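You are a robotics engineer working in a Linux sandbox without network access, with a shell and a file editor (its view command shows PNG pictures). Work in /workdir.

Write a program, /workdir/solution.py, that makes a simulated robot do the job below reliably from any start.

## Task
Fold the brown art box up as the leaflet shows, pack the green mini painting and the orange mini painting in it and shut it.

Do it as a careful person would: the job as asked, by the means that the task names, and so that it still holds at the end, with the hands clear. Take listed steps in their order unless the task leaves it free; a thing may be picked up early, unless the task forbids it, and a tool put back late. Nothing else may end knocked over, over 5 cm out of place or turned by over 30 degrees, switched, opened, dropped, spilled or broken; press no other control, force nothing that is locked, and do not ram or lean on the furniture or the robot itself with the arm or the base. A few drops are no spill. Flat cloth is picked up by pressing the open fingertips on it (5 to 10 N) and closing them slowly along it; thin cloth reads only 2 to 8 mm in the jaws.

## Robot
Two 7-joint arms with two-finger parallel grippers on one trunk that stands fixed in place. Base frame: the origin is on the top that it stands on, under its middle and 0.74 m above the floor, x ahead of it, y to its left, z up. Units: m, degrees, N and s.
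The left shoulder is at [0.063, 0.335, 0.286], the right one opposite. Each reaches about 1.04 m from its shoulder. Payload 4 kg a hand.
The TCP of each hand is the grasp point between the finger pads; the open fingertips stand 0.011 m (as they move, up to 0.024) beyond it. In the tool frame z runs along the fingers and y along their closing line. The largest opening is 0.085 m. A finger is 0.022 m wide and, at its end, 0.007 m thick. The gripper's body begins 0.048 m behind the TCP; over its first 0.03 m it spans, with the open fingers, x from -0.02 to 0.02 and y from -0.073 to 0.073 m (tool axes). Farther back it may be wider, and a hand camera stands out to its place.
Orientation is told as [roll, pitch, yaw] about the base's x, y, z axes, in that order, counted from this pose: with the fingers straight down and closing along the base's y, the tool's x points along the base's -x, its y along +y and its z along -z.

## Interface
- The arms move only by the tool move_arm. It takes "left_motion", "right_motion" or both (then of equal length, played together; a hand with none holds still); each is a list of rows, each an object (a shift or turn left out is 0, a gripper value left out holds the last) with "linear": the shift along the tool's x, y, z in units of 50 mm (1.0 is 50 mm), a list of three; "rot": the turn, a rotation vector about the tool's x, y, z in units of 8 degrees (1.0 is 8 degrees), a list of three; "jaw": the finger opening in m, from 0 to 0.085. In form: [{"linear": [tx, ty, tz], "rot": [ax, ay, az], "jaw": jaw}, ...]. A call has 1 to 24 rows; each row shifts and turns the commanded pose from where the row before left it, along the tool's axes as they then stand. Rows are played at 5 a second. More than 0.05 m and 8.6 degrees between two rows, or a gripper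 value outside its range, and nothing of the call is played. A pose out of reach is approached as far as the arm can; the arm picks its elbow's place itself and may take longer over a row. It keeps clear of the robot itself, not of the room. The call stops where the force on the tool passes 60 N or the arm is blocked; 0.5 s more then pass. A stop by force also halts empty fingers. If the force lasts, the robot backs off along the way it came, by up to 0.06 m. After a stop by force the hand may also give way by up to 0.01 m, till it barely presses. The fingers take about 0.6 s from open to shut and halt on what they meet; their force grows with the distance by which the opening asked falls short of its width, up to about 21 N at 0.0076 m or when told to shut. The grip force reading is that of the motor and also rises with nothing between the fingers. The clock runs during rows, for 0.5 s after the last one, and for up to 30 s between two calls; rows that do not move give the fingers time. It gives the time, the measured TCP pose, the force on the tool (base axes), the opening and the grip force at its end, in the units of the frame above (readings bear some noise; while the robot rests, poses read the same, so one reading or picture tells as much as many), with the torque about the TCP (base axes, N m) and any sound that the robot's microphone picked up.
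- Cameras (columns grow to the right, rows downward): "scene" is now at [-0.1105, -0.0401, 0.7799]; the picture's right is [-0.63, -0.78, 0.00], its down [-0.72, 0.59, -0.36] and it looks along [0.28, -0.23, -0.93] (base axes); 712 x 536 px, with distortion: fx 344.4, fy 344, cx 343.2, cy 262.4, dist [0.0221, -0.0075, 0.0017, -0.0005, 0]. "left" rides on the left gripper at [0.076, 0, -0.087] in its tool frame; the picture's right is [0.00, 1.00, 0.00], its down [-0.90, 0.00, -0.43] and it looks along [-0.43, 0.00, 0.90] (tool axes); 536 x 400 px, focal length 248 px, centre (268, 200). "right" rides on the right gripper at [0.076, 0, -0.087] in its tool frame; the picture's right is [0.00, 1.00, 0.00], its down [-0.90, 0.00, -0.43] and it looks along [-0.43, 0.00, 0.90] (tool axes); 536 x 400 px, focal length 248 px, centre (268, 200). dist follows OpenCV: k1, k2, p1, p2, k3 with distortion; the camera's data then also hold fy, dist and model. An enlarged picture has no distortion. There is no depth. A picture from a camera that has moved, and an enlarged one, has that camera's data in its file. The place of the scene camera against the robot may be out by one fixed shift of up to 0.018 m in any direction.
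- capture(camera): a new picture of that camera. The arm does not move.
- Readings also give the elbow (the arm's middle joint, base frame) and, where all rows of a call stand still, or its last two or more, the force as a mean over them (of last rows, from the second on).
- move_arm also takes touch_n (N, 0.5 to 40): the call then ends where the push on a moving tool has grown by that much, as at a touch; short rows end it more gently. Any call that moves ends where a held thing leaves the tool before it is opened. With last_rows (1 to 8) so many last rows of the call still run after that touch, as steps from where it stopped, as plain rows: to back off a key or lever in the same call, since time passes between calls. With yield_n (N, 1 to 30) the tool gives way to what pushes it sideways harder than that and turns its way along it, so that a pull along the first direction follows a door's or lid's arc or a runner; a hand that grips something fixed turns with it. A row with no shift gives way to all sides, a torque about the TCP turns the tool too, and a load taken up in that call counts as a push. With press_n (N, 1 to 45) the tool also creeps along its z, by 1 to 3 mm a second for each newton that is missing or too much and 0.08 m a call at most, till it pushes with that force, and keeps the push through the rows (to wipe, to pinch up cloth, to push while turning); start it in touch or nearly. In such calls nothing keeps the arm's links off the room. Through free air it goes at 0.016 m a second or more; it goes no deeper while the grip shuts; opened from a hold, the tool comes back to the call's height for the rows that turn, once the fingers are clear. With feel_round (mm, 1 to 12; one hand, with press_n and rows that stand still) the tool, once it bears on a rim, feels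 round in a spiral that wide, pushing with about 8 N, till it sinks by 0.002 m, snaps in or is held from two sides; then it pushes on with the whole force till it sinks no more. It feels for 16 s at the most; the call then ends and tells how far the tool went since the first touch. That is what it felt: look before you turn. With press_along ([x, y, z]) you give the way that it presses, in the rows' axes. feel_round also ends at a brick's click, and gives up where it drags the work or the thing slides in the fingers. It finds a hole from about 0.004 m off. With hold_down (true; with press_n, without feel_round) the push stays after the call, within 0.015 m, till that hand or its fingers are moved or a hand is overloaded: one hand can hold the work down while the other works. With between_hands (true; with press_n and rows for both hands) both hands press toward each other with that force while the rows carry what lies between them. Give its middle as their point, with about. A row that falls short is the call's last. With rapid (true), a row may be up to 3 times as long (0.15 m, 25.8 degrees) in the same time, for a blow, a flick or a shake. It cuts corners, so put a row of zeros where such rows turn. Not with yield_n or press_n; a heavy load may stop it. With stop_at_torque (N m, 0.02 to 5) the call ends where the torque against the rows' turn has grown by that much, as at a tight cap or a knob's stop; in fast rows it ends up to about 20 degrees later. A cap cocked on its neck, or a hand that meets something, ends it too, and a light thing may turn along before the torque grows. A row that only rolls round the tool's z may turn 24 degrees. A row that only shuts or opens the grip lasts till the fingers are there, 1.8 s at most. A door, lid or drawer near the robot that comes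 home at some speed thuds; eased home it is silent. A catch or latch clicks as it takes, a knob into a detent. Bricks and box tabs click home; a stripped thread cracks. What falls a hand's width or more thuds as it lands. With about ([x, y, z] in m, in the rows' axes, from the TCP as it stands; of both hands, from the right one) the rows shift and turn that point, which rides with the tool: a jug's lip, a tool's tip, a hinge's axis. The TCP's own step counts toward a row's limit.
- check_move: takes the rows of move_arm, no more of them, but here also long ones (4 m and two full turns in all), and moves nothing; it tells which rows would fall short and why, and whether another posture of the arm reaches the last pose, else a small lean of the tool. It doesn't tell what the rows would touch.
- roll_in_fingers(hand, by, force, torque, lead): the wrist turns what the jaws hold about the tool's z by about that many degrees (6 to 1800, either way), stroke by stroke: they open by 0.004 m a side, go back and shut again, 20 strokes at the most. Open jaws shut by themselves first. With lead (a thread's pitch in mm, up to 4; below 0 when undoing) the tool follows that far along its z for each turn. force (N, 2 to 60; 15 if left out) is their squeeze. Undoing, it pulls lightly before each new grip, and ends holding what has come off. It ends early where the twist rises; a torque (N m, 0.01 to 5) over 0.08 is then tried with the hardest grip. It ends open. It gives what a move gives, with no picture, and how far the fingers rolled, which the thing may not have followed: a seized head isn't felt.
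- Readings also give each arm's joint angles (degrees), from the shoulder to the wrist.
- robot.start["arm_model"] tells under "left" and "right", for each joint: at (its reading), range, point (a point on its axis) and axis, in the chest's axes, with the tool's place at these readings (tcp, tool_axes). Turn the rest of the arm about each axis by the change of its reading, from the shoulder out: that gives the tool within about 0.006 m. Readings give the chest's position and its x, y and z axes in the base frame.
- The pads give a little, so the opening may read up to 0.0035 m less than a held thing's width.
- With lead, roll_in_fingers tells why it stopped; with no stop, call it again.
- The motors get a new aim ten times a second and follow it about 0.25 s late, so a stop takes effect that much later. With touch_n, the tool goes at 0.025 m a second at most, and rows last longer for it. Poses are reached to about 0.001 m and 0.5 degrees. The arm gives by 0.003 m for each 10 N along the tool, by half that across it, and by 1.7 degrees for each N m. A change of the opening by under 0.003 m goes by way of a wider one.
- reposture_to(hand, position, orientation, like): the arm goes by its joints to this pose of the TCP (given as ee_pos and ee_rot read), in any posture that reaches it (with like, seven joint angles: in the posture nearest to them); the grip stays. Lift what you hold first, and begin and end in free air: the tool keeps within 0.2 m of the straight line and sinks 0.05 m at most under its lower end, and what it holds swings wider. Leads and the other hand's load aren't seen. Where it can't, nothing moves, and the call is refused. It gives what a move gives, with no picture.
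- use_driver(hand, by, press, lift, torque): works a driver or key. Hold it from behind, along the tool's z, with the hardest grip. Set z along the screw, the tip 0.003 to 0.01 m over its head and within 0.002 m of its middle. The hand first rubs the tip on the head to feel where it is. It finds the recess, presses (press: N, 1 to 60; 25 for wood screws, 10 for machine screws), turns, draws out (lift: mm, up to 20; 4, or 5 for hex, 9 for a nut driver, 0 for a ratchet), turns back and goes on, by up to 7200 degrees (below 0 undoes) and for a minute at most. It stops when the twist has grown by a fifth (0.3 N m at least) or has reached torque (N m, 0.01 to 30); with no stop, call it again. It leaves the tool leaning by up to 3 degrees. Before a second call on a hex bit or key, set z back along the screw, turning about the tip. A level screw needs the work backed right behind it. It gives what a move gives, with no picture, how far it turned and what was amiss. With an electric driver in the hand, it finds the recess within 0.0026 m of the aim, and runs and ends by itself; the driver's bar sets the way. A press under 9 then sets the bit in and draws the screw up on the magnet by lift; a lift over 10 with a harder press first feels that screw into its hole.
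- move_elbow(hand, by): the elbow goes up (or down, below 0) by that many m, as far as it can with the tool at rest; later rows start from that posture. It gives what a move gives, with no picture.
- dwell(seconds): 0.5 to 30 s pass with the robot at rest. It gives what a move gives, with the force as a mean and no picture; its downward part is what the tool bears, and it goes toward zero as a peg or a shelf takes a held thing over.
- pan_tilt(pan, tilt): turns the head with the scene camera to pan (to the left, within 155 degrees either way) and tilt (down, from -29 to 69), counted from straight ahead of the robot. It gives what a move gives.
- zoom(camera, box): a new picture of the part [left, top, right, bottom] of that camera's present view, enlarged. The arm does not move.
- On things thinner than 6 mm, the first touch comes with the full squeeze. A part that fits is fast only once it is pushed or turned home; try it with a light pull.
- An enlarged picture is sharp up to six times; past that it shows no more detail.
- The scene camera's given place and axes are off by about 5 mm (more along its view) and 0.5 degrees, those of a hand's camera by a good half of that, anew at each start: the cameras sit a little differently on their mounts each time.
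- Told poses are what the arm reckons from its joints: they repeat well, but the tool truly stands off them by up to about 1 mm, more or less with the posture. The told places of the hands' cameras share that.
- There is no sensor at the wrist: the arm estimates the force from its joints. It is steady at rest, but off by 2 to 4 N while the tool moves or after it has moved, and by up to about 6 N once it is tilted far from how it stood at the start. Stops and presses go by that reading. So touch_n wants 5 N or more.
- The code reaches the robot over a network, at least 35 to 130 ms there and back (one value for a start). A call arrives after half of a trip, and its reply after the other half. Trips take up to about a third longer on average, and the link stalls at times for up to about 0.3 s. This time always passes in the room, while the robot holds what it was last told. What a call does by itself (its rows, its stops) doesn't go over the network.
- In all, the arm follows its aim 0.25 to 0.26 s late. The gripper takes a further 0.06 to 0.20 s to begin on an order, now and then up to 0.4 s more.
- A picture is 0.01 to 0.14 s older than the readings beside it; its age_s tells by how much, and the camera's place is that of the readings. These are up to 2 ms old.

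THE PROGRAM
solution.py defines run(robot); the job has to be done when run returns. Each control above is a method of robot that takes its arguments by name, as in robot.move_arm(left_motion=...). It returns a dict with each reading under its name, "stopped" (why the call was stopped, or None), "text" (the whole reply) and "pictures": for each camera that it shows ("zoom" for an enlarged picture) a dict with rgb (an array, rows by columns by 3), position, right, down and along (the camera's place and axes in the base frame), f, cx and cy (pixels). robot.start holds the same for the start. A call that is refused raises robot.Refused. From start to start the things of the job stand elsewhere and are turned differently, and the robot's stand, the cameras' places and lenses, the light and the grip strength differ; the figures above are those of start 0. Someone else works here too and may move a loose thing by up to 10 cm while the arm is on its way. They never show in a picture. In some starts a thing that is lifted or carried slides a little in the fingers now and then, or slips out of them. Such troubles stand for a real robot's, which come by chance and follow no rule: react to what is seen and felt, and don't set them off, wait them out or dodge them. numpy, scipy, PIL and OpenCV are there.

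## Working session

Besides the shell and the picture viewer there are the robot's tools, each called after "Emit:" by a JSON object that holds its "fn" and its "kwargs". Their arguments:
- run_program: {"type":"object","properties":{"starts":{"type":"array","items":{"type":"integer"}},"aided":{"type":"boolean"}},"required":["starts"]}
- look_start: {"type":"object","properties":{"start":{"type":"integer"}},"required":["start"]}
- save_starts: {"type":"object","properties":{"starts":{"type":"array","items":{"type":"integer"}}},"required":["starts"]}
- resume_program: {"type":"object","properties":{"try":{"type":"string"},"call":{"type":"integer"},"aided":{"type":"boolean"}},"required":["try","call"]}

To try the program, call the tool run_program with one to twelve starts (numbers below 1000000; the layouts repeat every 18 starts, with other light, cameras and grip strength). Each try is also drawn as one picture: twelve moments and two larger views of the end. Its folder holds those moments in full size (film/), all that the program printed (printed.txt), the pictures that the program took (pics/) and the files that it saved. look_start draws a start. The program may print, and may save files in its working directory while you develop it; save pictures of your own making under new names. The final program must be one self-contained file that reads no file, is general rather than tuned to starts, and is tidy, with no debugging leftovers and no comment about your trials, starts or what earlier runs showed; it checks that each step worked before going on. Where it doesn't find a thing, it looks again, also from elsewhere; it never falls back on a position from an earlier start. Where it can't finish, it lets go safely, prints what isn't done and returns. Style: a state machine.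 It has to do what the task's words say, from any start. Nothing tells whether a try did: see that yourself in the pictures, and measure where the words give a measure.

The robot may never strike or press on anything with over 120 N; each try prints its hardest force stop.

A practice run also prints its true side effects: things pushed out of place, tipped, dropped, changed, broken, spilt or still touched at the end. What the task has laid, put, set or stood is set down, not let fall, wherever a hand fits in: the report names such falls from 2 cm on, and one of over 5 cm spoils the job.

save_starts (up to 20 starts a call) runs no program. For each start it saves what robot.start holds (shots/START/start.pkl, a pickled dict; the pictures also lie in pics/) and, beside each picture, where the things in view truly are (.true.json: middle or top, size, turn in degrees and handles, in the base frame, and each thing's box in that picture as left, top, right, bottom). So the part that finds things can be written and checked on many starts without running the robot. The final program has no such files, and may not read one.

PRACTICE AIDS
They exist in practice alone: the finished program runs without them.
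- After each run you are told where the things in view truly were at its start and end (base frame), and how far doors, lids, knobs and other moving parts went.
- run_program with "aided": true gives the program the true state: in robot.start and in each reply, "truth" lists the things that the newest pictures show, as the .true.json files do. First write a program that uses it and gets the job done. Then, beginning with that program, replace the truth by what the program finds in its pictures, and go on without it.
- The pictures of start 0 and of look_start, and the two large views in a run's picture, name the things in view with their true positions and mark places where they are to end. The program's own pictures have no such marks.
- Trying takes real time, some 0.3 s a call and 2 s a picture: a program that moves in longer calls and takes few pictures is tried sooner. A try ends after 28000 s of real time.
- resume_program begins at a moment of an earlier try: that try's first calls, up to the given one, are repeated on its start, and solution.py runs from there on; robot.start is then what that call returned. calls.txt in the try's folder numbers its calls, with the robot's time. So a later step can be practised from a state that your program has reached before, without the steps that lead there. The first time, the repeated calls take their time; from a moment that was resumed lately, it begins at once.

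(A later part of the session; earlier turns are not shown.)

```bash
cd /workdir; cat src/e_carry.py src/f_job.py
```

```text
# ---------------------------------------------------------------- carrying the paintings

# A grip closes across the painting once that is turned by `turn`, and leans along it.
Grip = namedtuple("Grip", "hand turn camera lean")
PACKING_GRIPS = [Grip(hand, by, camera, lean) for lean, camera, by, hand
                 in product((0, 15, 30), (0, 180), (0, 180), SIDE)]
PARKING_GRIPS = PACKING_GRIPS + [Grip(hand, by, camera, lean) for lean, by, camera, hand
                                 in product((0, 15, 30, 40), (0, 180, 90, 270), (0, 180), SIDE)
                                 if lean > 30 or by % 180]
LOW_CARRY, HIGH_CARRY = 19.0, 51.0
TRAY = [((-68, -78), (68, 78))]
SLOTS = {"green": -29, "orange": 30}
AGAINST_WALL = -40.5
FINGER_BACK = 13.0      # how thick a finger is at the height of a painting's face


def room_gap(room, points):
    """The least distance of points from a room, which is a list of (frame, rectangles)."""
    return min(gap(frame.to_local(points), blocks) for frame, blocks in room)


def grip_size(grip):
    """The painting's size along and across the closing line."""
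    return PAINTING[:2] if grip.turn % 180 else PAINTING[1::-1]


def grip_pose(grip, painting, rise=0.0, jaw=85):
    R = attitude(grip.camera, grip.lean)
    z = 3 + abs(R[2, 0]) * FINGER_HALF + rise
    return painting.child(yaw=grip.turn).tip(0, 0, z, R, grip_size(grip)[0])._replace(jaw=jaw)


class Carrier(Folder):
    """Chooses grips and moves the paintings, low over the table."""

    def handy(self, hand, pose):
        """A quick guess at whether the arm can take that pose."""
        wrist = pose.p - WRIST * pose.R[:, 2] - np.r_[SHOULDER[hand], 286]
        return 255 < np.linalg.norm(wrist) < 715 and abs(self.arms.polar(hand, pose)[3]) < 160

    def free_grips(self, grips, painting, obstacles):
        near = min(SIDE, key=lambda hand: np.linalg.norm(painting.origin[:2] - SHOULDER[hand]))
        for grip in sorted(grips, key=lambda grip: grip.hand != near):
            poses = [grip_pose(grip, painting, rise) for rise in (0, 45, 90)]
            if all(self.handy(grip.hand, pose) and hand_gap(pose, obstacles) > 5 for pose in poses):
                yield grip

    def carry_way(self, grip, painting, goal, obstacles, tray):
        """The way from over the painting to over the goal, rising for the tray's walls; None if it is not clear."""
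        start, end = (grip_pose(grip, frame, LOW_CARRY, 0) for frame in (painting, goal))
        held, half = grip_pose(grip, Frame(yaw=-grip.turn)), grip_size(grip)[::-1] / 2
        way = []
        for pose in [start] + self.arms.fill(start, self.arms.route(grip.hand, end, 0, start), 20, 8):
            if tray:
                pose = raised(pose, (HIGH_CARRY - LOW_CARRY) * ramp(gap(tray.to_local(pose.p[None, :2]), TRAY), 100, 65))
            near = obstacles[np.abs(obstacles - pose.p).max(1) < 260]
            if (not self.handy(grip.hand, pose) or hand_gap(pose._replace(jaw=2 * half[1]), near) < 4
                    or gap((near - pose.p) @ pose.R @ held.R.T + held.p, [((*-half, 0), (*half, PAINTING[2]))]) < 2):
                return None
            way.append(pose)
        return way

    def can_carry(self, grip, painting, goal, obstacles, tray):
        return (self.carry_way(grip, painting, goal, obstacles, tray)
                and self.arms.can_reach(grip.hand, grip_pose(grip, painting), grip_pose(grip, goal), height=170))

    def plan_packing(self, hue, painting, box):
        """A grip that takes a painting from there into the open box, and its place in it; or None."""
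        obstacles = self.obstacles(hue, box, OPEN_BOX)
        for grip in self.free_grips(PACKING_GRIPS, painting, obstacles):
            slot = box.child(-3, SLOTS[hue], -grip.turn)
            if self.can_carry(grip, painting, slot, obstacles, box):
                return grip, slot
        return None

    def plan_parking(self, hue, room):
        """A grip and the nearest free spot outside the room from which the painting can later be packed."""
        painting, obstacles = self.paintings[hue], self.obstacles(hue, self.box, self.folds)
        grips = list(self.free_grips(PARKING_GRIPS, painting, obstacles))
        cells = Grid(BASE, (110, self.front_edge - 55), (self.right_edge + 48, 350), 20).points.reshape(-1, 2)
        cells = [cell for cell in cells if room_gap(room, cell[None]) > 40
                 and np.linalg.norm(obstacles[:, :2] - cell, axis=1).min() > 60]
        spots = sorted(product(cells, (0, -45, 45, -90, 90)),
                       key=lambda spot: np.linalg.norm(spot[0] - painting.origin[:2]) + 0.3 * abs(spot[1])
                       + 1.5 * max(0, 220 - spot[0][0]))
        spots = (Frame(*cell, painting.yaw + by) for cell, by in spots if grips)
        for spot in islice((spot for spot in spots if room_gap(room, painting_points(spot)) > 20), 250):
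            for grip in self.free_grips(grips, spot, obstacles):
                if self.carry_way(grip, painting, spot, obstacles, self.tray()):
                    if not self.plan_packing(hue, spot, self.sites["pack"]):
                        break
                    if self.can_carry(grip, painting, spot, obstacles, self.tray()):
                        return grip, spot
        raise Trouble(f"the {hue} painting cannot be moved out of the way")

    def tray(self):
        """The box's pose if its walls stand."""
        return self.box if self.folds.get("left side", 0) > 20 else None

    def hover(self, hue, grip):
        """Look at the painting from just over it; returns whether it still lies where the plan has it."""
        meant = self.paintings[hue]
        self.arms.travel(170, **{grip.hand: grip_pose(grip, meant, 95)})
        seen = find_painting(self.look(grip.hand), hue, Grid(meant, (-170, 170), (-170, 170), 2.0))
        seen = seen or self.find_loose(hue)
        self.paintings[hue] = Frame(seen.x, seen.y, meant.yaw + wrap(seen.yaw - meant.yaw, 180))
        return (np.linalg.norm(seen.origin - meant.origin) < 15 and abs(wrap(seen.yaw - meant.yaw, 180)) < 10
                and np.linalg.norm(self.arms.aim[grip.hand].p - grip_pose(grip, meant, 95).p) < 5)

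    def check_hold(self, hue, grip):
        if abs(self.arms.opening(grip.hand) - grip_size(grip)[0] + 0.5) > 3.5:
            raise Trouble(f"the {hue} painting is not between the fingers")

    def lower_load(self, grip, place, floor):
        """Lower the held painting till it touches; returns whether that was at the height of the floor."""
        self.arms.go(grip.hand, grip_pose(grip, place, floor + 15, 0), step=15, touch_n=7)
        if self.arms.aim[grip.hand].p[2] < grip_pose(grip, place, floor + 16).p[2]:
            self.arms.go(grip.hand, grip_pose(grip, place, floor - 6, 0), step=2, touch_n=6)
        return self.arms.pose(grip.hand).p[2] < grip_pose(grip, place, floor + 9).p[2]

    def carry(self, hue, grip, goal, floor=0.0):
        """Pick the painting up and set it down at the goal, or back again if something is in the way there."""
        hand, painting, arms = grip.hand, self.paintings[hue], self.arms
        way = self.carry_way(grip, painting, goal, self.obstacles(hue, self.box, self.folds), self.tray())
        if not way:
            raise Trouble(f"the way of the {hue} painting is not clear")
        arms.go(hand, grip_pose(grip, painting, 16))
        if arms.go(hand, grip_pose(grip, painting), step=5, touch_n=9):
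            raise Trouble(f"a finger met something at the {hue} painting")
        arms.go(hand, grip_pose(grip, painting, jaw=0))
        self.check_hold(hue, grip)
        arms.carrying = hand
        arms.go(hand, *way, step=20)
        self.check_hold(hue, grip)
        arrived = self.lower_load(grip, goal, floor)
        if not arrived:
            arms.go(hand, *way[::-1], step=20)
            self.lower_load(grip, painting, 0)
        self.paintings[hue] = goal if arrived else painting
        arms.carrying = None
        loose = arms.aim[hand]._replace(jaw=grip_size(grip)[0] + 7)
        arms.go(hand, loose)
        arms.go(hand, raised(loose, 20), step=8)
        arms.go(hand, raised(loose, 70))
        if not arrived:
            raise Trouble(f"something lies where the {hue} painting should go")

    def nudge(self, grip, painting):
        """Push the first painting toward the right wall with shut fingers, to leave room for the second."""
        R = attitude(grip.camera, grip.lean)
        x, y = self.box.to_local(painting.origin[:2])

        def finger(at, height):
            return self.box.tip(x, at + PAINTING[1] / 2 + FINGER_BACK, CARD + 3 + tip_sag(R) + height, R)

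        self.arms.travel(100, **{grip.hand: finger(y + 8, 55)})
        if not self.arms.go(grip.hand, finger(y + 8, 0), step=10, touch_n=9):
            self.arms.go(grip.hand, finger(AGAINST_WALL, 0), step=3)
        self.arms.go(grip.hand, finger(y + 4, 0), finger(y + 4, 70), step=25)


# ---------------------------------------------------------------- room on the table

# Rectangles in the box frame: the flat blank, and what the fingers and a camera need around it.
BLANK = [((-268, -67), (162, 67)), ((-227, -107), (0, 107)), ((-114, -120), (119, 120))]
TRAY_ROOM = BLANK + [((-25, -152), (25, 152))]
LID_ROOM = [((-305, -80), (70, 80)), ((-230, -140), (-110, 140))]
BACK_ROOM = [((-270, -80), (70, 80))]
# For each stage: how far the box stands back from the table's edge, and the room that it needs
# clear of other things and of the robot's own posts.
STAGES = {
    "tray": (78, BLANK + [((-115, -165), (115, 165))], TRAY),
    "lid": (35, LID_ROOM, LID_ROOM + [((-385, -50), (-270, 50))]),
    "back": (35, BACK_ROOM, BACK_ROOM + [((-385, -45), (-270, 45))]),
}


def swung(box, angle):
    """The blank turned about the point that stays put when a front ear is pushed sideways."""
    return box.child(-190, 0, angle).child(190)


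def blank_course(box, angle, shift, share):
    """The room swept when the blank is dragged by a share of the shift, swung round, and dragged on."""
    def moved(by, k):
        frame = swung(box, by)
        return Frame(frame.x + k * shift[0], frame.y + k * shift[1], frame.yaw)

    stages = [(0, k) for k in np.linspace(0, share, 6)] + [(a, share) for a in np.linspace(0, angle, 6)]
    stages += [(angle, k) for k in np.linspace(share, 1, 6)]
    finger = moved(0, share).child(80, -np.sign(angle) * 132), [((-15, -12), (15, 12))]
    return [(moved(*stage), BLANK) for stage in stages] + [finger]


# ---------------------------------------------------------------- the job


class Job(Carrier):
    """The states. Each looks first, does what is still missing, and returns the name of the next one."""

    def site(self, setback, room, high_room):
        """The pose at the table's front edge, as near the robot's middle as may be, that leaves room to work."""
        choices = sorted(product(range(-115, -460, -5), range(0, -25, -3)), key=lambda c: -c[0] - 4 * c[1])
        for y, yaw in choices:
            frame = Frame(self.front_edge - setback, y, yaw)
            if room_gap([(frame, room)], self.clutter) > 25 and room_gap([(frame, high_room)], self.posts) > 4:
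                return frame
        raise Trouble("there is no room to fold the box")

    def make_room(self, view, room):
        """Move a painting that lies in the room out of it; returns whether one was in the way."""
        for hue, meant in self.paintings.items():
            seen = find_painting(view, hue, Grid(meant, (-160, 160), (-160, 160), 2.0))
            self.paintings[hue] = seen or meant
        for hue, painting in self.paintings.items():
            if room_gap(room, painting_points(painting)) < 6:
                self.park(hue, room)
                return True
        return False

    def park(self, hue, room):
        self.rest()
        later = [(self.sites["tray"], BLANK), (self.sites["lid"], LID_ROOM), (self.sites["back"], BACK_ROOM), (self.sites["pack"], BACK_ROOM)]
        plan = self.plan_parking(hue, room + later + [(self.box, BACK_ROOM if self.tray() else BLANK)])
        if self.hover(hue, plan[0]):
            self.carry(hue, *plan)
        self.rest("left")

    def survey(self):
        """Find the blank, calibrate the right and the scene camera on it, and take stock of the table."""
        self.rest()
        scene = self.look("scene")
        rough = search_box(scene, Frame(250, -250), {}, 400, 60)
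        for y in (rough.y, -150, -400):
            views = [self.look_down("right", 300, y, camera) for camera in (-90, 90)]
            self.box = rough if y == rough.y else search_box(views[0], Frame(250, y), {}, 300, 60)
            self.box = self.fit(views, calibrate=True)
            if self.box:
                break
        else:
            raise Trouble("the box was not found")
        error = self.box.origin - fit_box([scene], rough, {})[0].origin
        if np.linalg.norm(error) < 30:
            self.mounts["scene"][:3] += error @ scene.place()[1]
        self.front_edge = np.mean([table_edges(view)[0] for view in views])
        self.right_edge = table_edges(scene)[1]
        table = Grid(BASE, (0, self.front_edge), (self.right_edge, 420), 4.0)
        known = silhouette(scene, self.box, {}) + silhouette(scene, rough, {})
        self.clutter = table.points[::2, ::2][clutter(scene, table, known)[::2, ::2] > 0]
        self.sites = {stage: self.site(*needs) for stage, needs in STAGES.items()}
        self.sites["pack"] = self.sites["back"].child(-58)
        for hue in SLOTS:
            self.find_loose(hue)
        return "place_blank"

    def place_blank(self):
        """Bring the blank to the table's front edge, with its front wall hanging over."""
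        view = self.inspect()
        angle = wrap(self.sites["tray"].yaw - self.box.yaw)
        angle *= abs(angle) > 4
        shift = (self.sites["tray"].origin - swung(self.box, angle).origin)[:2]
        if not angle and abs(shift[0]) < 6 and abs(shift[1]) < 9:
            return "calibrate_left"

        def merit(share):
            course = blank_course(self.box, angle, shift, share)
            reach = np.linalg.norm(course[-1][0].origin[:2] - SHOULDER["right"])
            spared = sum(room_gap(course, painting_points(painting)) > 8 for painting in self.paintings.values())
            return min(room_gap(course, self.clutter), 30), min(reach, 230), spared, -share

        share = max((0, 0.25, 0.5, 0.75, 1), key=merit) if angle else 1
        room = blank_course(self.box, angle, shift, share)[:None if angle else -1] + [(self.sites["tray"], TRAY_ROOM)]
        if self.make_room(view, room):
            return "place_blank"
        if angle and share * np.linalg.norm(shift) < 15:
            self.swing(np.clip(angle, -25, 25))
            self.box = swung(self.box, np.clip(angle, -25, 25))
        else:
            shift *= min(share, 150 / np.linalg.norm(shift))
            self.drag(shift)
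            self.box = Frame(*self.box.origin[:2] + 0.9 * shift, self.box.yaw)
        return "place_blank"

    def calibrate_left(self):
        """Calibrate the left camera on the blank, and make the left arm agree with the right one about it."""
        self.rest("right")
        views = [self.look_down("left", self.box.x, self.box.y, camera) for camera in (-90, 90)]
        seen = self.fit(views, calibrate=True)
        if not seen:
            raise Trouble("the left camera did not find the box")
        self.withdraw()
        self.inspect()
        error = self.box.origin - seen.origin
        if np.linalg.norm(error) > 6:
            return "place_blank"
        self.arms.bias["left"] += error
        self.arms.aim["left"] = self.arms.aim["left"]._replace(p=self.arms.aim["left"].p + error)
        return "raise_sides"

    def overbend(self, name, x, wanted, room):
        """Check that a panel rests at about the wanted angle, and bend it if not; returns whether it did."""
        view = self.inspect(x, {name: (0, 100)})
        if self.folds[name] > wanted - 9:
            return True
        if not self.make_room(view, [(self.box, room)]):
            over = 150 if "side" in name else 154 if "wing" in name else 105
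            self.crease(name, over, {150: 5, 154: 3, 105: 0}[over])
            self.folds[name] = wanted
        return False

    def raise_sides(self):
        for hand in SIDE:
            if f"{hand} side" not in self.finished:
                self.folds.update({f"{hand} front ear": -20, f"{hand} back ear": -20})
                if self.overbend(f"{hand} side", 0, 87, TRAY_ROOM):
                    self.finished.add(f"{hand} side")
                    self.folds[f"{hand} side"] = 88
                return "raise_sides"
        return "tuck_ears"

    def tuck_ears(self):
        """An ear that is not folded in sticks out beyond the box, as seen from the far side."""
        for hand in ("right", "left"):
            ears = {1: f"{hand} front ear", -1: f"{hand} back ear"}
            if f"{hand} ears" not in self.finished:
                self.inspect(0, {name: (-35, 90) for name in ears.values()}, -90 * SIDE[hand])
                ends = [end for end in (-SIDE[hand], SIDE[hand]) if self.folds[ears[end]] < 10]
                if ends:
                    self.fold_ears(hand, ends)
                else:
                    self.finished.add(f"{hand} ears")
                self.folds.update({name: 89 for name in ears.values()})
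                return "tuck_ears"
        self.arms.sounds = ""
        return "lock_front"

    def lock_front(self):
        """Raise the front wall, fold the inner wall down over the ears and click its tabs into the floor."""
        self.inspect(0, {"front wall": (0, 92)})
        angle = self.folds["front wall"]
        if angle < 28:
            self.curl_front()
            self.folds.update({"front wall": 52, "wall top": 56, "inner wall": 15})
        elif angle < 82:
            self.gather_front()
            self.click_tabs()
            self.folds.update({"front wall": 89, "wall top": 83, "inner wall": 96})
        elif self.arms.sounds.count("click") < 2 and "second push" not in self.finished:
            self.finished.add("second push")
            self.approach(self.on_card(BACK_HOLD, 60), self.astride_front(70, 30))
            self.press(BACK_HOLD, 25)
            self.click_tabs()
        else:
            self.folds["front wall"] = 89
            return "move_forward"
        return "lock_front"

    def slide_to(self, goal, room):
        """Check that the tray stands at the goal, and slide it there if not; returns whether it did."""
        view = self.inspect(-60)
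        if np.linalg.norm(goal.origin - self.box.origin) < 8 and abs(wrap(goal.yaw - self.box.yaw)) < 3:
            return True
        ends = [(frame.x, frame.y, frame.yaw) for frame in (self.box, goal)]
        if not self.make_room(view, [(Frame(*stage), BLANK[:2]) for stage in np.linspace(*ends, 5)] + [(goal, room)]):
            self.slide(goal)
        return False

    def move_forward(self):
        """Bring the lid within both arms' reach."""
        return "crease_lid" if self.slide_to(self.sites["lid"], LID_ROOM) else "move_forward"

    def crease_lid(self):
        """Bend the flap and the wings while the lid still lies flat; the flap is then a handle."""
        for name, wanted in (("flap", 58), ("left wing", 90), ("right wing", 90)):
            if name not in self.finished:
                if self.overbend(name, -150, wanted, LID_ROOM):
                    self.finished.add(name)
                return "crease_lid"
        return "move_inward"

    def move_inward(self):
        """Bring the box, now narrower, within the left arm's reach."""
        return "raise_back" if self.slide_to(self.sites["back"], BACK_ROOM) else "move_inward"

    def raise_back(self):
        self.inspect(-60, {"back wall": (0, 90)})
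        if self.folds["back wall"] > 35:
            return "move_back"
        self.stand_back()
        self.folds.update({"back wall": 44, "lid": 3})
        return "raise_back"

    def move_back(self):
        """Stand the box wholly on the table."""
        return "pack" if self.slide_to(self.sites["pack"], BACK_ROOM) else "move_back"

    def pack(self):
        view = self.inspect()
        for hue, y in SLOTS.items():
            if f"{hue} packed" in self.finished:
                continue
            seen = find_painting(view, hue, Grid(self.box, (-80, 80), (-90, 90), 2.0), CARD + PAINTING[2])
            if seen and np.all(np.abs(self.box.to_local(painting_points(seen))) < (66, 78)):
                self.paintings[hue] = seen
                self.finished.add(f"{hue} packed")
                continue
            if hue in self.finished:
                self.finished.discard(hue)
                self.find_loose(hue)
            self.rest()
            plan = self.plan_packing(hue, self.paintings[hue], self.box)
            if not plan:
                self.park(hue, [])
            elif self.hover(hue, plan[0]):
                self.finished.add(hue)
                self.carry(hue, *plan, floor=CARD)
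                if y < 0:
                    self.nudge(plan[0], plan[1])
            return "pack"
        return "shut"

    def shut(self):
        self.inspect()
        self.shut_lid()
        self.folds.update({"back wall": 87, "lid": 93, "flap": 86})
        return "check_shut"

    def check_shut(self):
        """Look from the side at whether the lid stays down with the hands away."""
        self.withdraw()
        self.arms.wait(3)
        self.inspect(0, {"lid": (30, 95)})
        if self.folds["lid"] < 84:
            return "shut"
        self.rest()
        return "done"

    def let_go(self):
        """Set down whatever is held, open the fingers and take the hands off the work."""
        arms = self.arms
        carrier, arms.carrying = arms.carrying, None
        arms.aim = {hand: arms.pose(hand) for hand in SIDE}
        for hand in ("right", "left"):
            with suppress(Trouble):
                if hand == carrier and arms.opening(hand) > 10:
                    arms.go(hand, raised(arms.aim[hand], 5 - arms.aim[hand].p[2]), step=4, touch_n=6)
            with suppress(Trouble):
                arms.go(hand, *[arms.aim[hand]._replace(jaw=min(85, arms.opening(hand) + 10))] * 3)
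                arms.go(hand, raised(arms.aim[hand], max(0, 170 - arms.aim[hand].p[2])), step=25)
        for hand in ("right", "left"):
            try:
                self.rest(hand)
            except (Trouble, self.robot.Refused):
                arms.reposture(hand, REST[hand])


# Each state, how often it may be entered, and what is left undone if the job ends there.
STATES = {
    "survey": (3, "finding the things"),
    "place_blank": (20, "laying the blank ready"),
    "calibrate_left": (4, "laying the blank ready"),
    "raise_sides": (12, "raising the sides"),
    "tuck_ears": (8, "folding the ears in"),
    "lock_front": (8, "locking the front wall"),
    "move_forward": (8, "folding the lid"),
    "crease_lid": (16, "folding the lid"),
    "move_inward": (6, "raising the back wall"),
    "raise_back": (5, "raising the back wall"),
    "move_back": (6, "packing the paintings"),
    "pack": (14, "packing the paintings"),
    "shut": (4, "shutting the lid"),
    "check_shut": (5, "shutting the lid"),
}


def run(robot):
    job, state, entries = Job(robot), "survey", Counter()
    while state != "done" and entries[state] < STATES[state][0]:
        entries[state] += 1
        try:
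            state = getattr(job, state)()
        except (Trouble, robot.Refused) as trouble:
            print(f"Trouble in {state}: {trouble}")
            job.let_go()
    if state == "done":
        print("The box is folded, packed and shut.")
    else:
        job.let_go()
        undone = [task for _, task in list(STATES.values())[list(STATES).index(state):]]
        print("Not done:", ", ".join(dict.fromkeys(undone)))
```

```bash
cd /workdir; cat src/b_vision.py; cat src/z_dbg.py; cat dev/mk.sh dev/build.sh dev/ed.py
```

```text
# ---------------------------------------------------------------- the box as a model

CARD = 3.0
PAINTING = np.array([76.0, 51.0, 16.0])


def band(x0, x1, half0, half1=None):
    return [(x0, -half0), (x1, -(half1 or half0)), (x1, half1 or half0), (x0, half0)]


def list_panels():
    """name: (parent, a point of its crease, the way it lies from the crease, its outline when flat)."""
    panels = {
        "floor": (None, (0, 0), 0, band(-66.5, 66.5, 76.5)),
        "front wall": ("floor", (66.5, 0), 0, band(66.5, 109.7, 77)),
        "wall top": ("front wall", (109.7, 0), 0, band(109.7, 116.4, 74)),
        "inner wall": ("wall top", (116.4, 0), 0, band(116.4, 157, 72)),
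        "back wall": ("floor", (-66.5, 0), 180, band(-66.5, -109.5, 77)),
        "lid": ("back wall", (-109.5, 0), 180, band(-109.5, -232, 72.5)),
        "flap": ("lid", (-232, 0), 180, band(-232, -268, 67, 55.5)),
    }
    halves = {
        "side": ("floor", (0, 76.5), 90, [(-63.3, 76.5), (63.3, 76.5), (63.3, 119.5), (-63.3, 119.5)]),
        "front ear": ("{} side", (63.3, 0), 0, [(63.3, 80), (118.5, 80), (118.5, 108), (99, 117.3), (63.3, 117.3)]),
        "back ear": ("{} side", (-63.3, 0), 180,
                     [(-63.3, 80), (-114, 80), (-114, 108), (-94, 117.3), (-63.3, 117.3)]),
        "tab": ("inner wall", (157, 0), 0, [(157, 25), (160.2, 25), (160.2, 59), (157, 59)]),
        "wing": ("lid", (0, 72.3), 90, [(-116.5, 72.3), (-119.7, 81.2), (-130.8, 93.4), (-154.7, 107),
                                        (-213.5, 107), (-226.5, 72.3)]),
    }
    for (hand, side), (name, (parent, crease, way, outline)) in product(SIDE.items(), halves.items()):
        panels[f"{hand} {name}"] = (parent.format(hand), np.multiply(crease, (1, side)), way * side,
                                    np.multiply(outline, (1, side)))
    return panels


PANELS = list_panels()
# The folds of the box once it stands ready to be packed.
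OPEN_BOX = {"front wall": 89, "wall top": 83, "inner wall": 96, "back wall": 44, "lid": 3, "flap": 58,
            **{f"{hand} {name}": 89 for hand in SIDE for name in ("side", "front ear", "back ear", "wing")}}


def lineage(name):
    """A panel and all those between it and the floor."""
    return {name} | lineage(PANELS[name][0]) if name else set()


def slabs(folds):
    """The corners of every panel in the box frame, for the fold angles given by name."""
    placed, corners = {None: (np.eye(3), np.zeros(3))}, {}
    for name, (parent, crease, way, outline) in PANELS.items():
        R, t = placed[parent]
        pivot, bend = np.r_[crease, CARD / 2], turn(folds.get(name, 0) * np.r_[unit(way - 90), 0])
        R, t = placed[name] = R @ bend, t + R @ (pivot - bend @ pivot)
        corners[name] = np.array([(x, y, z) for z in (0, CARD) for x, y in outline]) @ R.T + t
    return corners


# ---------------------------------------------------------------- pictures

MOUNT_ERROR = {"scene": np.repeat([12, 0.5], 3), "left": np.repeat([3, 0.3], 3), "right": np.repeat([3, 0.3], 3)}


class Grid:
    """Square cells on the table, rows along the frame's x and columns along its y."""

    def __init__(self, frame, xs, ys, cell):
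        self.frame, self.cell, self.corner = frame, cell, np.array([xs[0], ys[0]], float)
        self.xs, self.ys = (np.arange(a, b + cell / 2, cell) for a, b in (xs, ys))
        self.points = frame.to_base(np.stack(np.meshgrid(self.xs, self.ys, indexing="ij"), -1))

    def index(self, points):
        return (self.frame.to_local(points) - self.corner) / self.cell

    def paint(self, shapes):
        """Which cells lie in the convex hulls of the given sets of points."""
        mask = np.zeros(self.points.shape[:2], np.uint8)
        for shape in shapes:
            hull = cv2.convexHull(np.round(16 * self.index(shape)[:, ::-1]).astype(np.int32))
            cv2.fillConvexPoly(mask, hull, 1, shift=4)
        return mask

    def look_up(self, image, points):
        i = np.clip(np.round(self.index(points)).astype(int), 0, np.array(image.shape[:2]) - 1)
        return image[i[..., 0], i[..., 1]]


class View:
    """A picture whose colours are logarithms of their share of the table's white."""

    def __init__(self, camera, shot, mounts):
        self.camera, self.shot, self.mounts = camera, shot, mounts
        colour = np.log(np.asarray(shot["rgb"], np.float32) + 6)
        low, high = np.percentile(colour[..., 2], [80, 96])
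        self.colour = colour - np.median(colour[(colour[..., 2] >= low) & (colour[..., 2] <= high)], axis=0)

    def place(self, mount=None):
        """The camera's true place and axes, given how it sits on its mount."""
        mount = self.mounts[self.camera] if mount is None else mount
        axes = np.array([self.shot[key] for key in ("right", "down", "along")], float).T
        return 1000 * np.asarray(self.shot["position"], float) + axes @ mount[:3], axes @ turn(mount[3:])

    def rays(self, points, height=0.0):
        eye, axes = self.place()
        return (np.concatenate([points, np.full(points.shape[:-1] + (1,), height)], -1) - eye) @ axes

    def read(self, points, height=0.0):
        """The colours seen toward a 2-D array of x, y points at one height; NaN outside the picture."""
        rays, shot = self.rays(points, height), self.shot
        x, y = np.moveaxis(rays[..., :2] / np.maximum(rays[..., 2:], 1e-3), -1, 0)
        r2 = np.minimum(x * x + y * y, 3)
        k1, k2, p1, p2, k3 = shot.get("dist", np.zeros(5))
        k = 1 + r2 * (k1 + r2 * (k2 + r2 * k3))
        u = shot["cx"] - 0.5 + shot["f"] * (x * k + 2 * p1 * x * y + p2 * (r2 + 2 * x * x))
        v = shot["cy"] - 0.5 + shot.get("fy", shot["f"]) * (y * k + 2 * p2 * x * y + p1 * (r2 + 2 * y * y))
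        u, v = (np.clip(w, -9, 9999).astype(np.float32) for w in (u, v))
        return cv2.remap(self.colour, u, v, cv2.INTER_LINEAR, borderValue=(np.nan,) * 3)

    def shadow(self, points, mount=None):
        """Where points appear on the table's plane."""
        eye = self.place(mount)[0]
        return eye[:2] + (points - eye)[:, :2] * eye[2] / np.maximum(eye[2] - points[:, 2:], 20)


def tint(colour):
    return colour[..., 0] - colour[..., 2]


def ramp(value, zero, one):
    return np.clip((value - zero) / (one - zero), 0, 1)


def card_likeness(colour):
    """+1 on brown card, -1 off it, 0 where the picture does not tell."""
    t, yellow = tint(colour), colour[..., 1] - colour[..., 2]
    like = ramp(t, 0.25, 0.42) * ramp(t, 1.25, 1.0) * ramp(yellow / np.maximum(t, 0.1), 0.3, 0.45)
    return np.nan_to_num((2 * like - 1) * ramp(colour[..., 0], -1.7, -1.3))


# ---------------------------------------------------------------- finding the box


def silhouette(view, box, folds):
    return [view.shadow(box.to_base(corners)) for corners in slabs(folds).values()]


def search_box(view, guess, folds, span, yaw_span):
    """The coarse pose, within the spans, whose silhouette best matches the card in the picture."""
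    cell, ring = 4.0, np.ones((9, 9), np.uint8)
    best = (-np.inf, guess)
    for yaw in np.arange(-yaw_span, yaw_span + 1, 3):
        frame = guess.child(yaw=yaw)
        inside = Grid(frame, (-340, 220), (-180, 180), cell).paint(silhouette(view, frame, folds))
        kernel = 2.0 * inside - cv2.dilate(inside, ring) - 0.7 * cv2.erode(inside, ring)
        grid = Grid(frame, (-340 - span, 220 + span), (-180 - span, 180 + span), cell)
        card = card_likeness(view.read(grid.points)).astype(np.float32)
        score = cv2.matchTemplate(card, kernel.astype(np.float32), cv2.TM_CCORR) / np.abs(kernel).sum()
        at = np.array(np.unravel_index(score.argmax(), score.shape))
        if score.max() > best[0]:
            best = (score.max(), frame.child(*(at * cell - span)))
    return best[1]


def outline(view, box, folds, skip):
    """Points of the model (box frame) that lie on its silhouette, with their outward directions."""
    points, normals, corners = [], [], slabs(folds)
    shapes = dict(zip(corners, silhouette(view, box, folds)))
    for name, shape in shapes.items():
        hull = cv2.convexHull(shape.astype(np.float32), returnPoints=False).ravel()
        for i, j in zip(hull, np.roll(hull, -1)):
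            along = shape[j] - shape[i]
            length = np.linalg.norm(along)
            if length > 9 and name not in skip:
                normal = np.array([along[1], -along[0]]) / length
                normal *= np.sign(normal @ (shape[i] - shape.mean(0)))
                shares = np.linspace(3, length - 3, int(length / 4))[:, None] / length
                points += list(corners[name][i] + shares * (corners[name][j] - corners[name][i]))
                normals += [normal] * len(shares)
    points, normals = np.array(points), np.array(normals)
    grid = Grid(box, (-400, 260), (-230, 230), 1.0)
    mask, seen = grid.paint(shapes.values()), view.shadow(box.to_base(points))
    free = ~np.any([grid.look_up(mask, seen + d * normals) for d in (2, 4, 7)], axis=0)
    return points[free], normals[free]


def match_outline(view, box, folds, skip, reach):
    """Pairs outline points with the card's edge seen near them; also counts the points in sight."""
    points, normals = outline(view, box, folds, skip)
    seen = view.shadow(box.to_base(points))
    offsets = np.arange(-reach - 3, reach + 3.1, 0.5)
    lines = seen[:, None] + offsets[:, None] * normals[:, None]
    colour = np.mean([view.read(lines + d * normals[:, None, ::-1] * (1, -1)) for d in (-1.3, 0, 1.3)], axis=0)
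    in_sight = np.isfinite(colour).all((1, 2)) & (np.nan_to_num(colour[:, -1, 0]) > -1.3)
    profile = np.clip(np.nan_to_num(tint(colour)), 0, 0.48)
    kernel = np.array([[1, 2, 2, 3, 3, 2, 0, -2, -3, -3, -2, -2, -1]], np.float32) / 13
    step = cv2.filter2D(profile, -1, kernel)[:, 6:-6]
    row, i = np.arange(len(step)), (step * (1 - 0.3 * np.abs(offsets[6:-6]) / reach))[:, 1:-1].argmax(1) + 1
    before, peak, after = step[row, i - 1], step[row, i], step[row, i + 1]
    found = offsets[6 + i] + 0.25 * np.clip((after - before) / np.maximum(2 * peak - before - after, 1e-6), -2, 2)
    good = in_sight & (peak > 0.17) & (np.abs(found) < reach - 0.6)
    return points[good], normals[good], view.rays((seen + found[:, None] * normals)[good]), in_sight.sum()


def fit_box(views, box, folds, skip=(), calibrate=False):
    """Refine the box's pose, and if asked the cameras' mounts, on the silhouette's edges.

    Returns the pose and the share of the outline in sight that agrees with it.
    """
    cameras = sorted({view.camera for view in views}) if calibrate else []
    mounts, start = views[0].mounts, box
    for reach in (10, 5, 3):
        matches = [match_outline(view, box, folds, skip, reach) for view in views]
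        if sum(len(match[0]) for match in matches) < 25:
            return box, 0.0

        def misses(x):
            frame, found = Frame(*x[:3]), []
            tried = {**mounts, **dict(zip(cameras, x[3:].reshape(-1, 6)))}
            for view, (points, normals, rays, _) in zip(views, matches):
                eye, axes = view.place(tried[view.camera])
                rays = rays @ axes.T
                edge = eye[:2] - rays[:, :2] * eye[2] / rays[:, 2:]
                found.append(np.sum((view.shadow(frame.to_base(points), tried[view.camera]) - edge) * normals, 1))
            return np.concatenate(found)

        def cost(x):
            miss = misses(x) / (reach / 5)
            priors = [x[3 + 6 * i:9 + 6 * i] / MOUNT_ERROR[camera] for i, camera in enumerate(cameras)]
            return np.concatenate([0.5 * np.sign(miss) * np.sqrt(np.log1p(miss ** 2)),
                                   (x[:3] - [start.x, start.y, start.yaw]) / 20, *priors])

        x = least_squares(cost, np.concatenate([[box.x, box.y, box.yaw], *[mounts[c] for c in cameras]]),
                          x_scale="jac", max_nfev=25).x
        box = Frame(*x[:3])
        mounts.update(zip(cameras, x[3:].reshape(-1, 6)))
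    return box, np.sum(np.abs(misses(x)) < 1.5) / max(sum(match[3] for match in matches), 1)


def fold_angle(view, box, folds, name, angles):
    """The first of the angles at which that panel's silhouette matches the picture about as well as at any."""
    grid = Grid(box, (-400, 260), (-200, 200), 1.0)
    card = card_likeness(view.read(grid.points))
    score = np.array([np.sum(card * grid.paint(silhouette(view, box, {**folds, name: a}))) for a in angles])
    return float(angles[np.argmax(score > score.max() - 6)])


# ---------------------------------------------------------------- finding the paintings and the table

# How each flower differs from its white margin, in red and in blue, each less green.
HUES = {"green": np.array([-0.15, -0.06]), "orange": np.array([0.11, -0.14])}


def painting_score(colour, hue, cell, yaw):
    """For every cell: how much it looks like the middle of a white canvas with that flower and a rim all round."""
    cells = np.arange(-int(52 / cell), int(52 / cell) + 1) * cell
    local = Frame(yaw=yaw).to_local(np.stack(np.meshgrid(cells, cells, indexing="ij"), -1))
    depths = np.concatenate([PAINTING[:2] / 2 - local, PAINTING[:2] / 2 + local], -1)
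    depth, sides = depths.min(-1), [depths.argmin(-1) == side for side in range(4)]
    margin, middle, blur = (depth > 1.5) & (depth < 7), np.linalg.norm(local / (22, 15), axis=-1) < 1, max(2.0, cell)

    def mean(image, weight, less=None):
        kernel = weight / weight.sum() - (0 if less is None else less / less.sum())
        return cv2.filter2D(np.ascontiguousarray(image, np.float32), -1, kernel.astype(np.float32))

    flower = mean(colour[..., [0, 2]] - colour[..., 1:2], middle, margin)
    strength = flower @ HUES[hue] / (HUES[hue] @ HUES[hue])
    off_hue = np.linalg.norm(flower - strength[..., None] * HUES[hue], axis=-1)
    white = ramp(np.ptp(colour, axis=-1), 0.4, 0.2) * ramp(colour[..., 2], -0.9, -0.5)
    clean = np.min([mean(white, margin & side) for side in sides], axis=0)
    dark = mean(colour.max(-1) < -0.9, depth > 1.5)
    light = np.clip(colour[..., 2], np.median(colour[..., 2]) - 0.5, None)
    inside, outside = (ramp(np.abs(depth - at), blur, 0) for at in (blur, -blur))
    rim = np.mean([np.sqrt(ramp(mean(light, inside * side, outside * side), 0, 0.5)) for side in sides], axis=0)
    painting_score.terms = strength, off_hue, clean, dark, rim
    return (ramp(strength, 0.2, 0.7) * ramp(strength, 2.2, 1.6) * ramp(off_hue, 0.11, 0.06) * ramp(clean, 0.6, 0.9)
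            * ramp(dark, 0.06, 0.01) * rim)


def find_painting(view, hue, grid, height=PAINTING[2]):
    """The painting's pose (x along its long side) if the picture shows the whole of it within the grid."""
    score, pose = 0, None
    for yaws in (np.arange(-90, 90, 10), np.arange(-90, 90, 4), np.arange(-4, 4.1, 1)):
        colour, score = np.nan_to_num(view.read(grid.points, height), nan=-3), 0
        for yaw in yaws:
            scores = painting_score(colour, hue, grid.cell, yaw)
            at = np.unravel_index(scores.argmax(), scores.shape)
            if scores[at] > score:
                score, pose = scores[at], Frame(*grid.points[at], grid.frame.yaw + yaw)
        if score < 0.1:
            find_painting.score = score
            return None
        grid = Grid(pose, (-76, 76), (-76, 76), 2.0) if len(yaws) < 20 else Grid(pose, (-58, 58), (-58, 58), 1.0)
    find_painting.score = score
    return pose if score > 0.58 else None


def table_edges(view):
    """The x of the table's front edge and the y of its right edge."""
    grid = Grid(BASE, (-40, 700), (-1000, 500), 2.0)
    colour = view.read(grid.points)
    light = cv2.GaussianBlur(colour[..., 2], (0, 0), 1)
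    top = np.nan_to_num(ramp(np.abs(tint(colour)), 0.2, 0.1) * ramp(light, -0.6, -0.35))
    drop = np.nan_to_num(ramp(light[:-6] - light[6:], 0.1, 0.8)) * top[:-6]
    front = np.argmax(cv2.GaussianBlur(drop.sum(1), (0, 0), 1.5).ravel() * (grid.xs[3:-3] > 250)) + 3
    drop = (np.nan_to_num(ramp(light[:, 6:] - light[:, :-6], 0.1, 0.5)) * top[:, 6:])[:front]
    right = np.argmax(cv2.GaussianBlur(drop.sum(0), (0, 0), 1.5).ravel() * (grid.ys[3:-3] < -250)) + 3
    return grid.xs[front], grid.ys[right]


def clutter(view, grid, known):
    """Cells under coloured things that are larger than a painting and not among the known shapes."""
    colour = np.nan_to_num(view.read(grid.points))
    coloured = (colour.max(-1) - colour.min(-1) > 0.45) & ~cv2.dilate(grid.paint(known), np.ones((9, 9))).astype(bool)
    coloured = cv2.morphologyEx(coloured.astype(np.uint8), cv2.MORPH_OPEN, np.ones((3, 3)))
    count, labels, stats, _ = cv2.connectedComponentsWithStats(coloured)
    return coloured & (stats[:, cv2.CC_STAT_AREA] * grid.cell ** 2 > 2 * PAINTING[0] * PAINTING[1])[labels]




# ================================================================ DEV ONLY
import json as _json, pickle as _pickle, base64 as _b64, traceback as _tb, time as _time
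np.set_printoptions(precision=1, suppress=True, linewidth=200)
STOP = None; RESUME = None; HOOK = None; CALL0 = 0; WATCH = {}
LIMIT = dict(trouble=2, raise_sides=7, tuck_ears=7, lock_front=5, move_forward=4, crease_lid=10, move_inward=4, raise_back=3, move_back=4, pack=8, shut=1)
def LOG(*a):
    with open('log.txt', 'a') as f: print(*a, file=f)
class Spy:
    def __init__(s, robot):
        s.r = robot; s.start = robot.start; s.Refused = robot.Refused; s.truth = {}; s.now = {}; s.n = 0; s.calls = CALL0; s.t = 0; s.job = None
        s.note(robot.start)
    def where(s):
        return '>'.join(f"{f.name}:{f.lineno}" for f in _tb.extract_stack()[:-2] if f.name not in ('move', 'go', 'call', 'note', 'run', '_run', 'state', '<module>', 'take') and 'solution' in f.filename)
    def note(s, r):
        s.t = r.get('time_s', s.t)
        if r.get('pictures') and r.get('truth') is not None:
            s.now = {t['name'].replace('brown art box ', ''): t for t in r['truth']}; s.truth.update(s.now)
        if r.get('heard'): LOG('   heard', r['heard'], s.where())
        if r.get('stopped'): LOG('   stopped', r['stopped'][:90], s.where())
        if 'out of reach' in r['text']: LOG('   >>', [l[:200] for l in r['text'].split('\n') if 'reach' in l], s.where())
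        return r
    def angles(s):
        b = s.now.get('brown art box'); sw = {'l': 'r', 'r': 'l'}
        name = lambda k: ''.join(sw.get(w[0], w[0]) if w in ('left', 'right') else w[0] for w in k.split())
        o = ' '.join(f"{name(k)}={v['now']:.0f}" for k, v in sorted(s.now.items()) if 'now' in v and abs(v['now']) > 0.5)
        o += f" box {b['centre'][0]*1000:.0f},{b['centre'][1]*1000:.0f},{b['yaw']-90:.0f} t{b['tilt']}" if b else ''
        for h in ('green', 'orange'):
            t = s.now.get(h + ' mini painting')
            if t: o += f" {h[0]}({t['centre'][0]*1000:.0f},{t['centre'][1]*1000:.0f},{t['centre'][2]*1000:.0f},{wrap(t['yaw']-90,180):.0f},t{t['tilt']})"
        return o
    def __getattr__(s, k):
        f = getattr(s.r, k)
        def call(**kw):
            r = s.note(f(**kw)); s.calls += 1
            if s.calls > CALL0 + 700: raise _Stop
            if k in ('move_arm', 'dwell') and s.job:
                with open('moves.txt', 'a') as o:
                    print(s.calls, round(s.t), s.where(), *[f"| {h[0]} {np.array(r[h+'_ee_pos'])*1000} F{np.array(r[h+'_wrist_force'])} w{r[h+'_grip_width']*1000:.1f}" for h in SIDE], file=o)
                w = s.where().split('>')
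                cam = [c for n, c in WATCH.items() if any(x.startswith(n + ':') for x in w[-2:]) and not w[-1].startswith(('travel', 'approach'))]
                if cam:
                    s.note(s.r.capture(camera=cam[0])); s.calls += 1
                    LOG('     @', s.calls, w[-1], *[f"{h[0]} {s.job.box.to_local(np.array(r[h+'_ee_pos'])*1000)} F{np.array(r[h+'_wrist_force'])} w{r[h+'_grip_width']*1000:.1f}" for h in SIDE if h in cam or cam[0] == 'scene'], s.angles())
            if k in ('capture', 'zoom'):
                s.n += 1; (c, p), = r['pictures'].items()
                _json.dump({'where': s.where(), 'call': s.calls, 'cam': c, 'position': [float(v) for v in p['position']], 'truth': r.get('truth'), 't': s.t}, open(f'note_{s.n:03d}.json', 'w'))
            return r
        return call
class _Stop(BaseException): pass
_run, _Job = run, Job
def run(robot):
    global Job
    spy = Spy(robot); first = [None]; seen = Counter()
    class Job(_Job):
        def __init__(j, r):
            _Job.__init__(j, r); spy.job = j
            if RESUME:
                d = _pickle.loads(_b64.b64decode(RESUME)); first[0] = d.pop('state'); a = d.pop('arms')
                fr = lambda v: Frame(*v); j.__dict__.update(d); j.box = j.box and fr(j.box)
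                j.paintings = {k: fr(v) for k, v in j.paintings.items()}; j.sites = {k: fr(v) for k, v in j.sites.items()}
                j.arms.bias, j.arms.sounds = a; j.arms.aim = {h: j.arms.pose(h) for h in SIDE}
        def inspect(j, *a, **k):
            v = _Job.inspect(j, *a, **k); P = (a[1] if len(a) > 1 else None) or {}
            LOG(f"   saw {j.box.x:.1f},{j.box.y:.1f},{j.box.yaw:.1f}", *[f"{n}={j.folds[n]:.0f}" for n in P], '| true', spy.angles()); return v
        def carry(j, hue, grip, goal, **k):
            LOG('   carry', hue, grip, j.paintings[hue], '->', goal, '| true', spy.angles()); return _Job.carry(j, hue, grip, goal, **k)
        def drag(j, d): LOG('   drag', d); _Job.drag(j, d)
        def swing(j, d): LOG('   swing', round(d, 1)); _Job.swing(j, d)
    def wrapped(name):
        def state(j):
            if first[0]:
                n, first[0] = first[0], None
                if HOOK: HOOK(j, spy)
                return n
            tup = lambda f: f and (f.x, f.y, f.yaw)
            d = {k: v for k, v in j.__dict__.items() if k not in ('robot', 'arms')}
            d.update(state=name, box=tup(j.box), paintings={k: tup(v) for k, v in j.paintings.items()}, sites={k: tup(v) for k, v in j.sites.items()}, arms=(j.arms.bias, j.arms.sounds))
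            _pickle.dump(d, open(f'state_{spy.calls:04d}.pkl', 'wb'))
            LOG(f'{name} call {spy.calls} t {spy.t:.0f}')
            seen[name] += 1
            if name == STOP or seen[name] > LIMIT.get(name, 99): raise _Stop
            try: nxt = getattr(_Job, name)(j)
            except Exception as e:
                LOG('   TROUBLE', repr(e)); seen['trouble'] += 1
                if seen['trouble'] > LIMIT['trouble']: raise _Stop
                raise
            if name == 'survey': LOG('   edges', j.front_edge, j.right_edge, {k: v for k, v in j.sites.items()}, j.paintings, j.mounts)
            if name == 'calibrate_left': LOG('   bias', j.arms.bias['left'], j.mounts['left'])
            return nxt
        return state
    for name in STATES: setattr(Job, name, wrapped(name))
    try: _run(spy)
    except _Stop: print('stopped at', STOP)
    LOG('end t', round(spy.t))
#!/bin/bash
# usage: dev/mk.sh [STOP|-] [state pickle] [hook file] : build the debug version
cd /workdir; cat src/[a-f]_*.py src/z_dbg.py > solution.py
[ -n "$1" ] && [ "$1" != - ] && echo "STOP='$1'" >> solution.py
[ -n "$2" ] && echo "RESUME='$(base64 -w0 $2)'" >> solution.py && echo "CALL0=$((10#$(basename $2 .pkl | cut -d_ -f2)))" >> solution.py
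[ -n "$3" ] && cat $3 >> solution.py
python3 -m py_compile solution.py
#!/bin/bash
# usage: dev/build.sh parts... [< body]
cd /workdir; (for f in "$@"; do if [ $f = - ]; then cat; else cat src/$f*.py; fi; done) > solution.py; python3 -m py_compile solution.py
def sub(f,a,b):
    f='/workdir/src/'+[x for x in __import__('os').listdir('/workdir/src') if x.startswith(f+'_')][0]
    s=open(f).read(); assert s.count(a)==1,(f,a,s.count(a)); open(f,'w').write(s.replace(a,b))
def between(f,a,b,new):
    f='/workdir/src/'+[x for x in __import__('os').listdir('/workdir/src') if x.startswith(f+'_')][0]
    s=open(f).read(); i=s.index(a); j=s.index(b,i+1); open(f,'w').write(s[:i]+new+s[j:])
```

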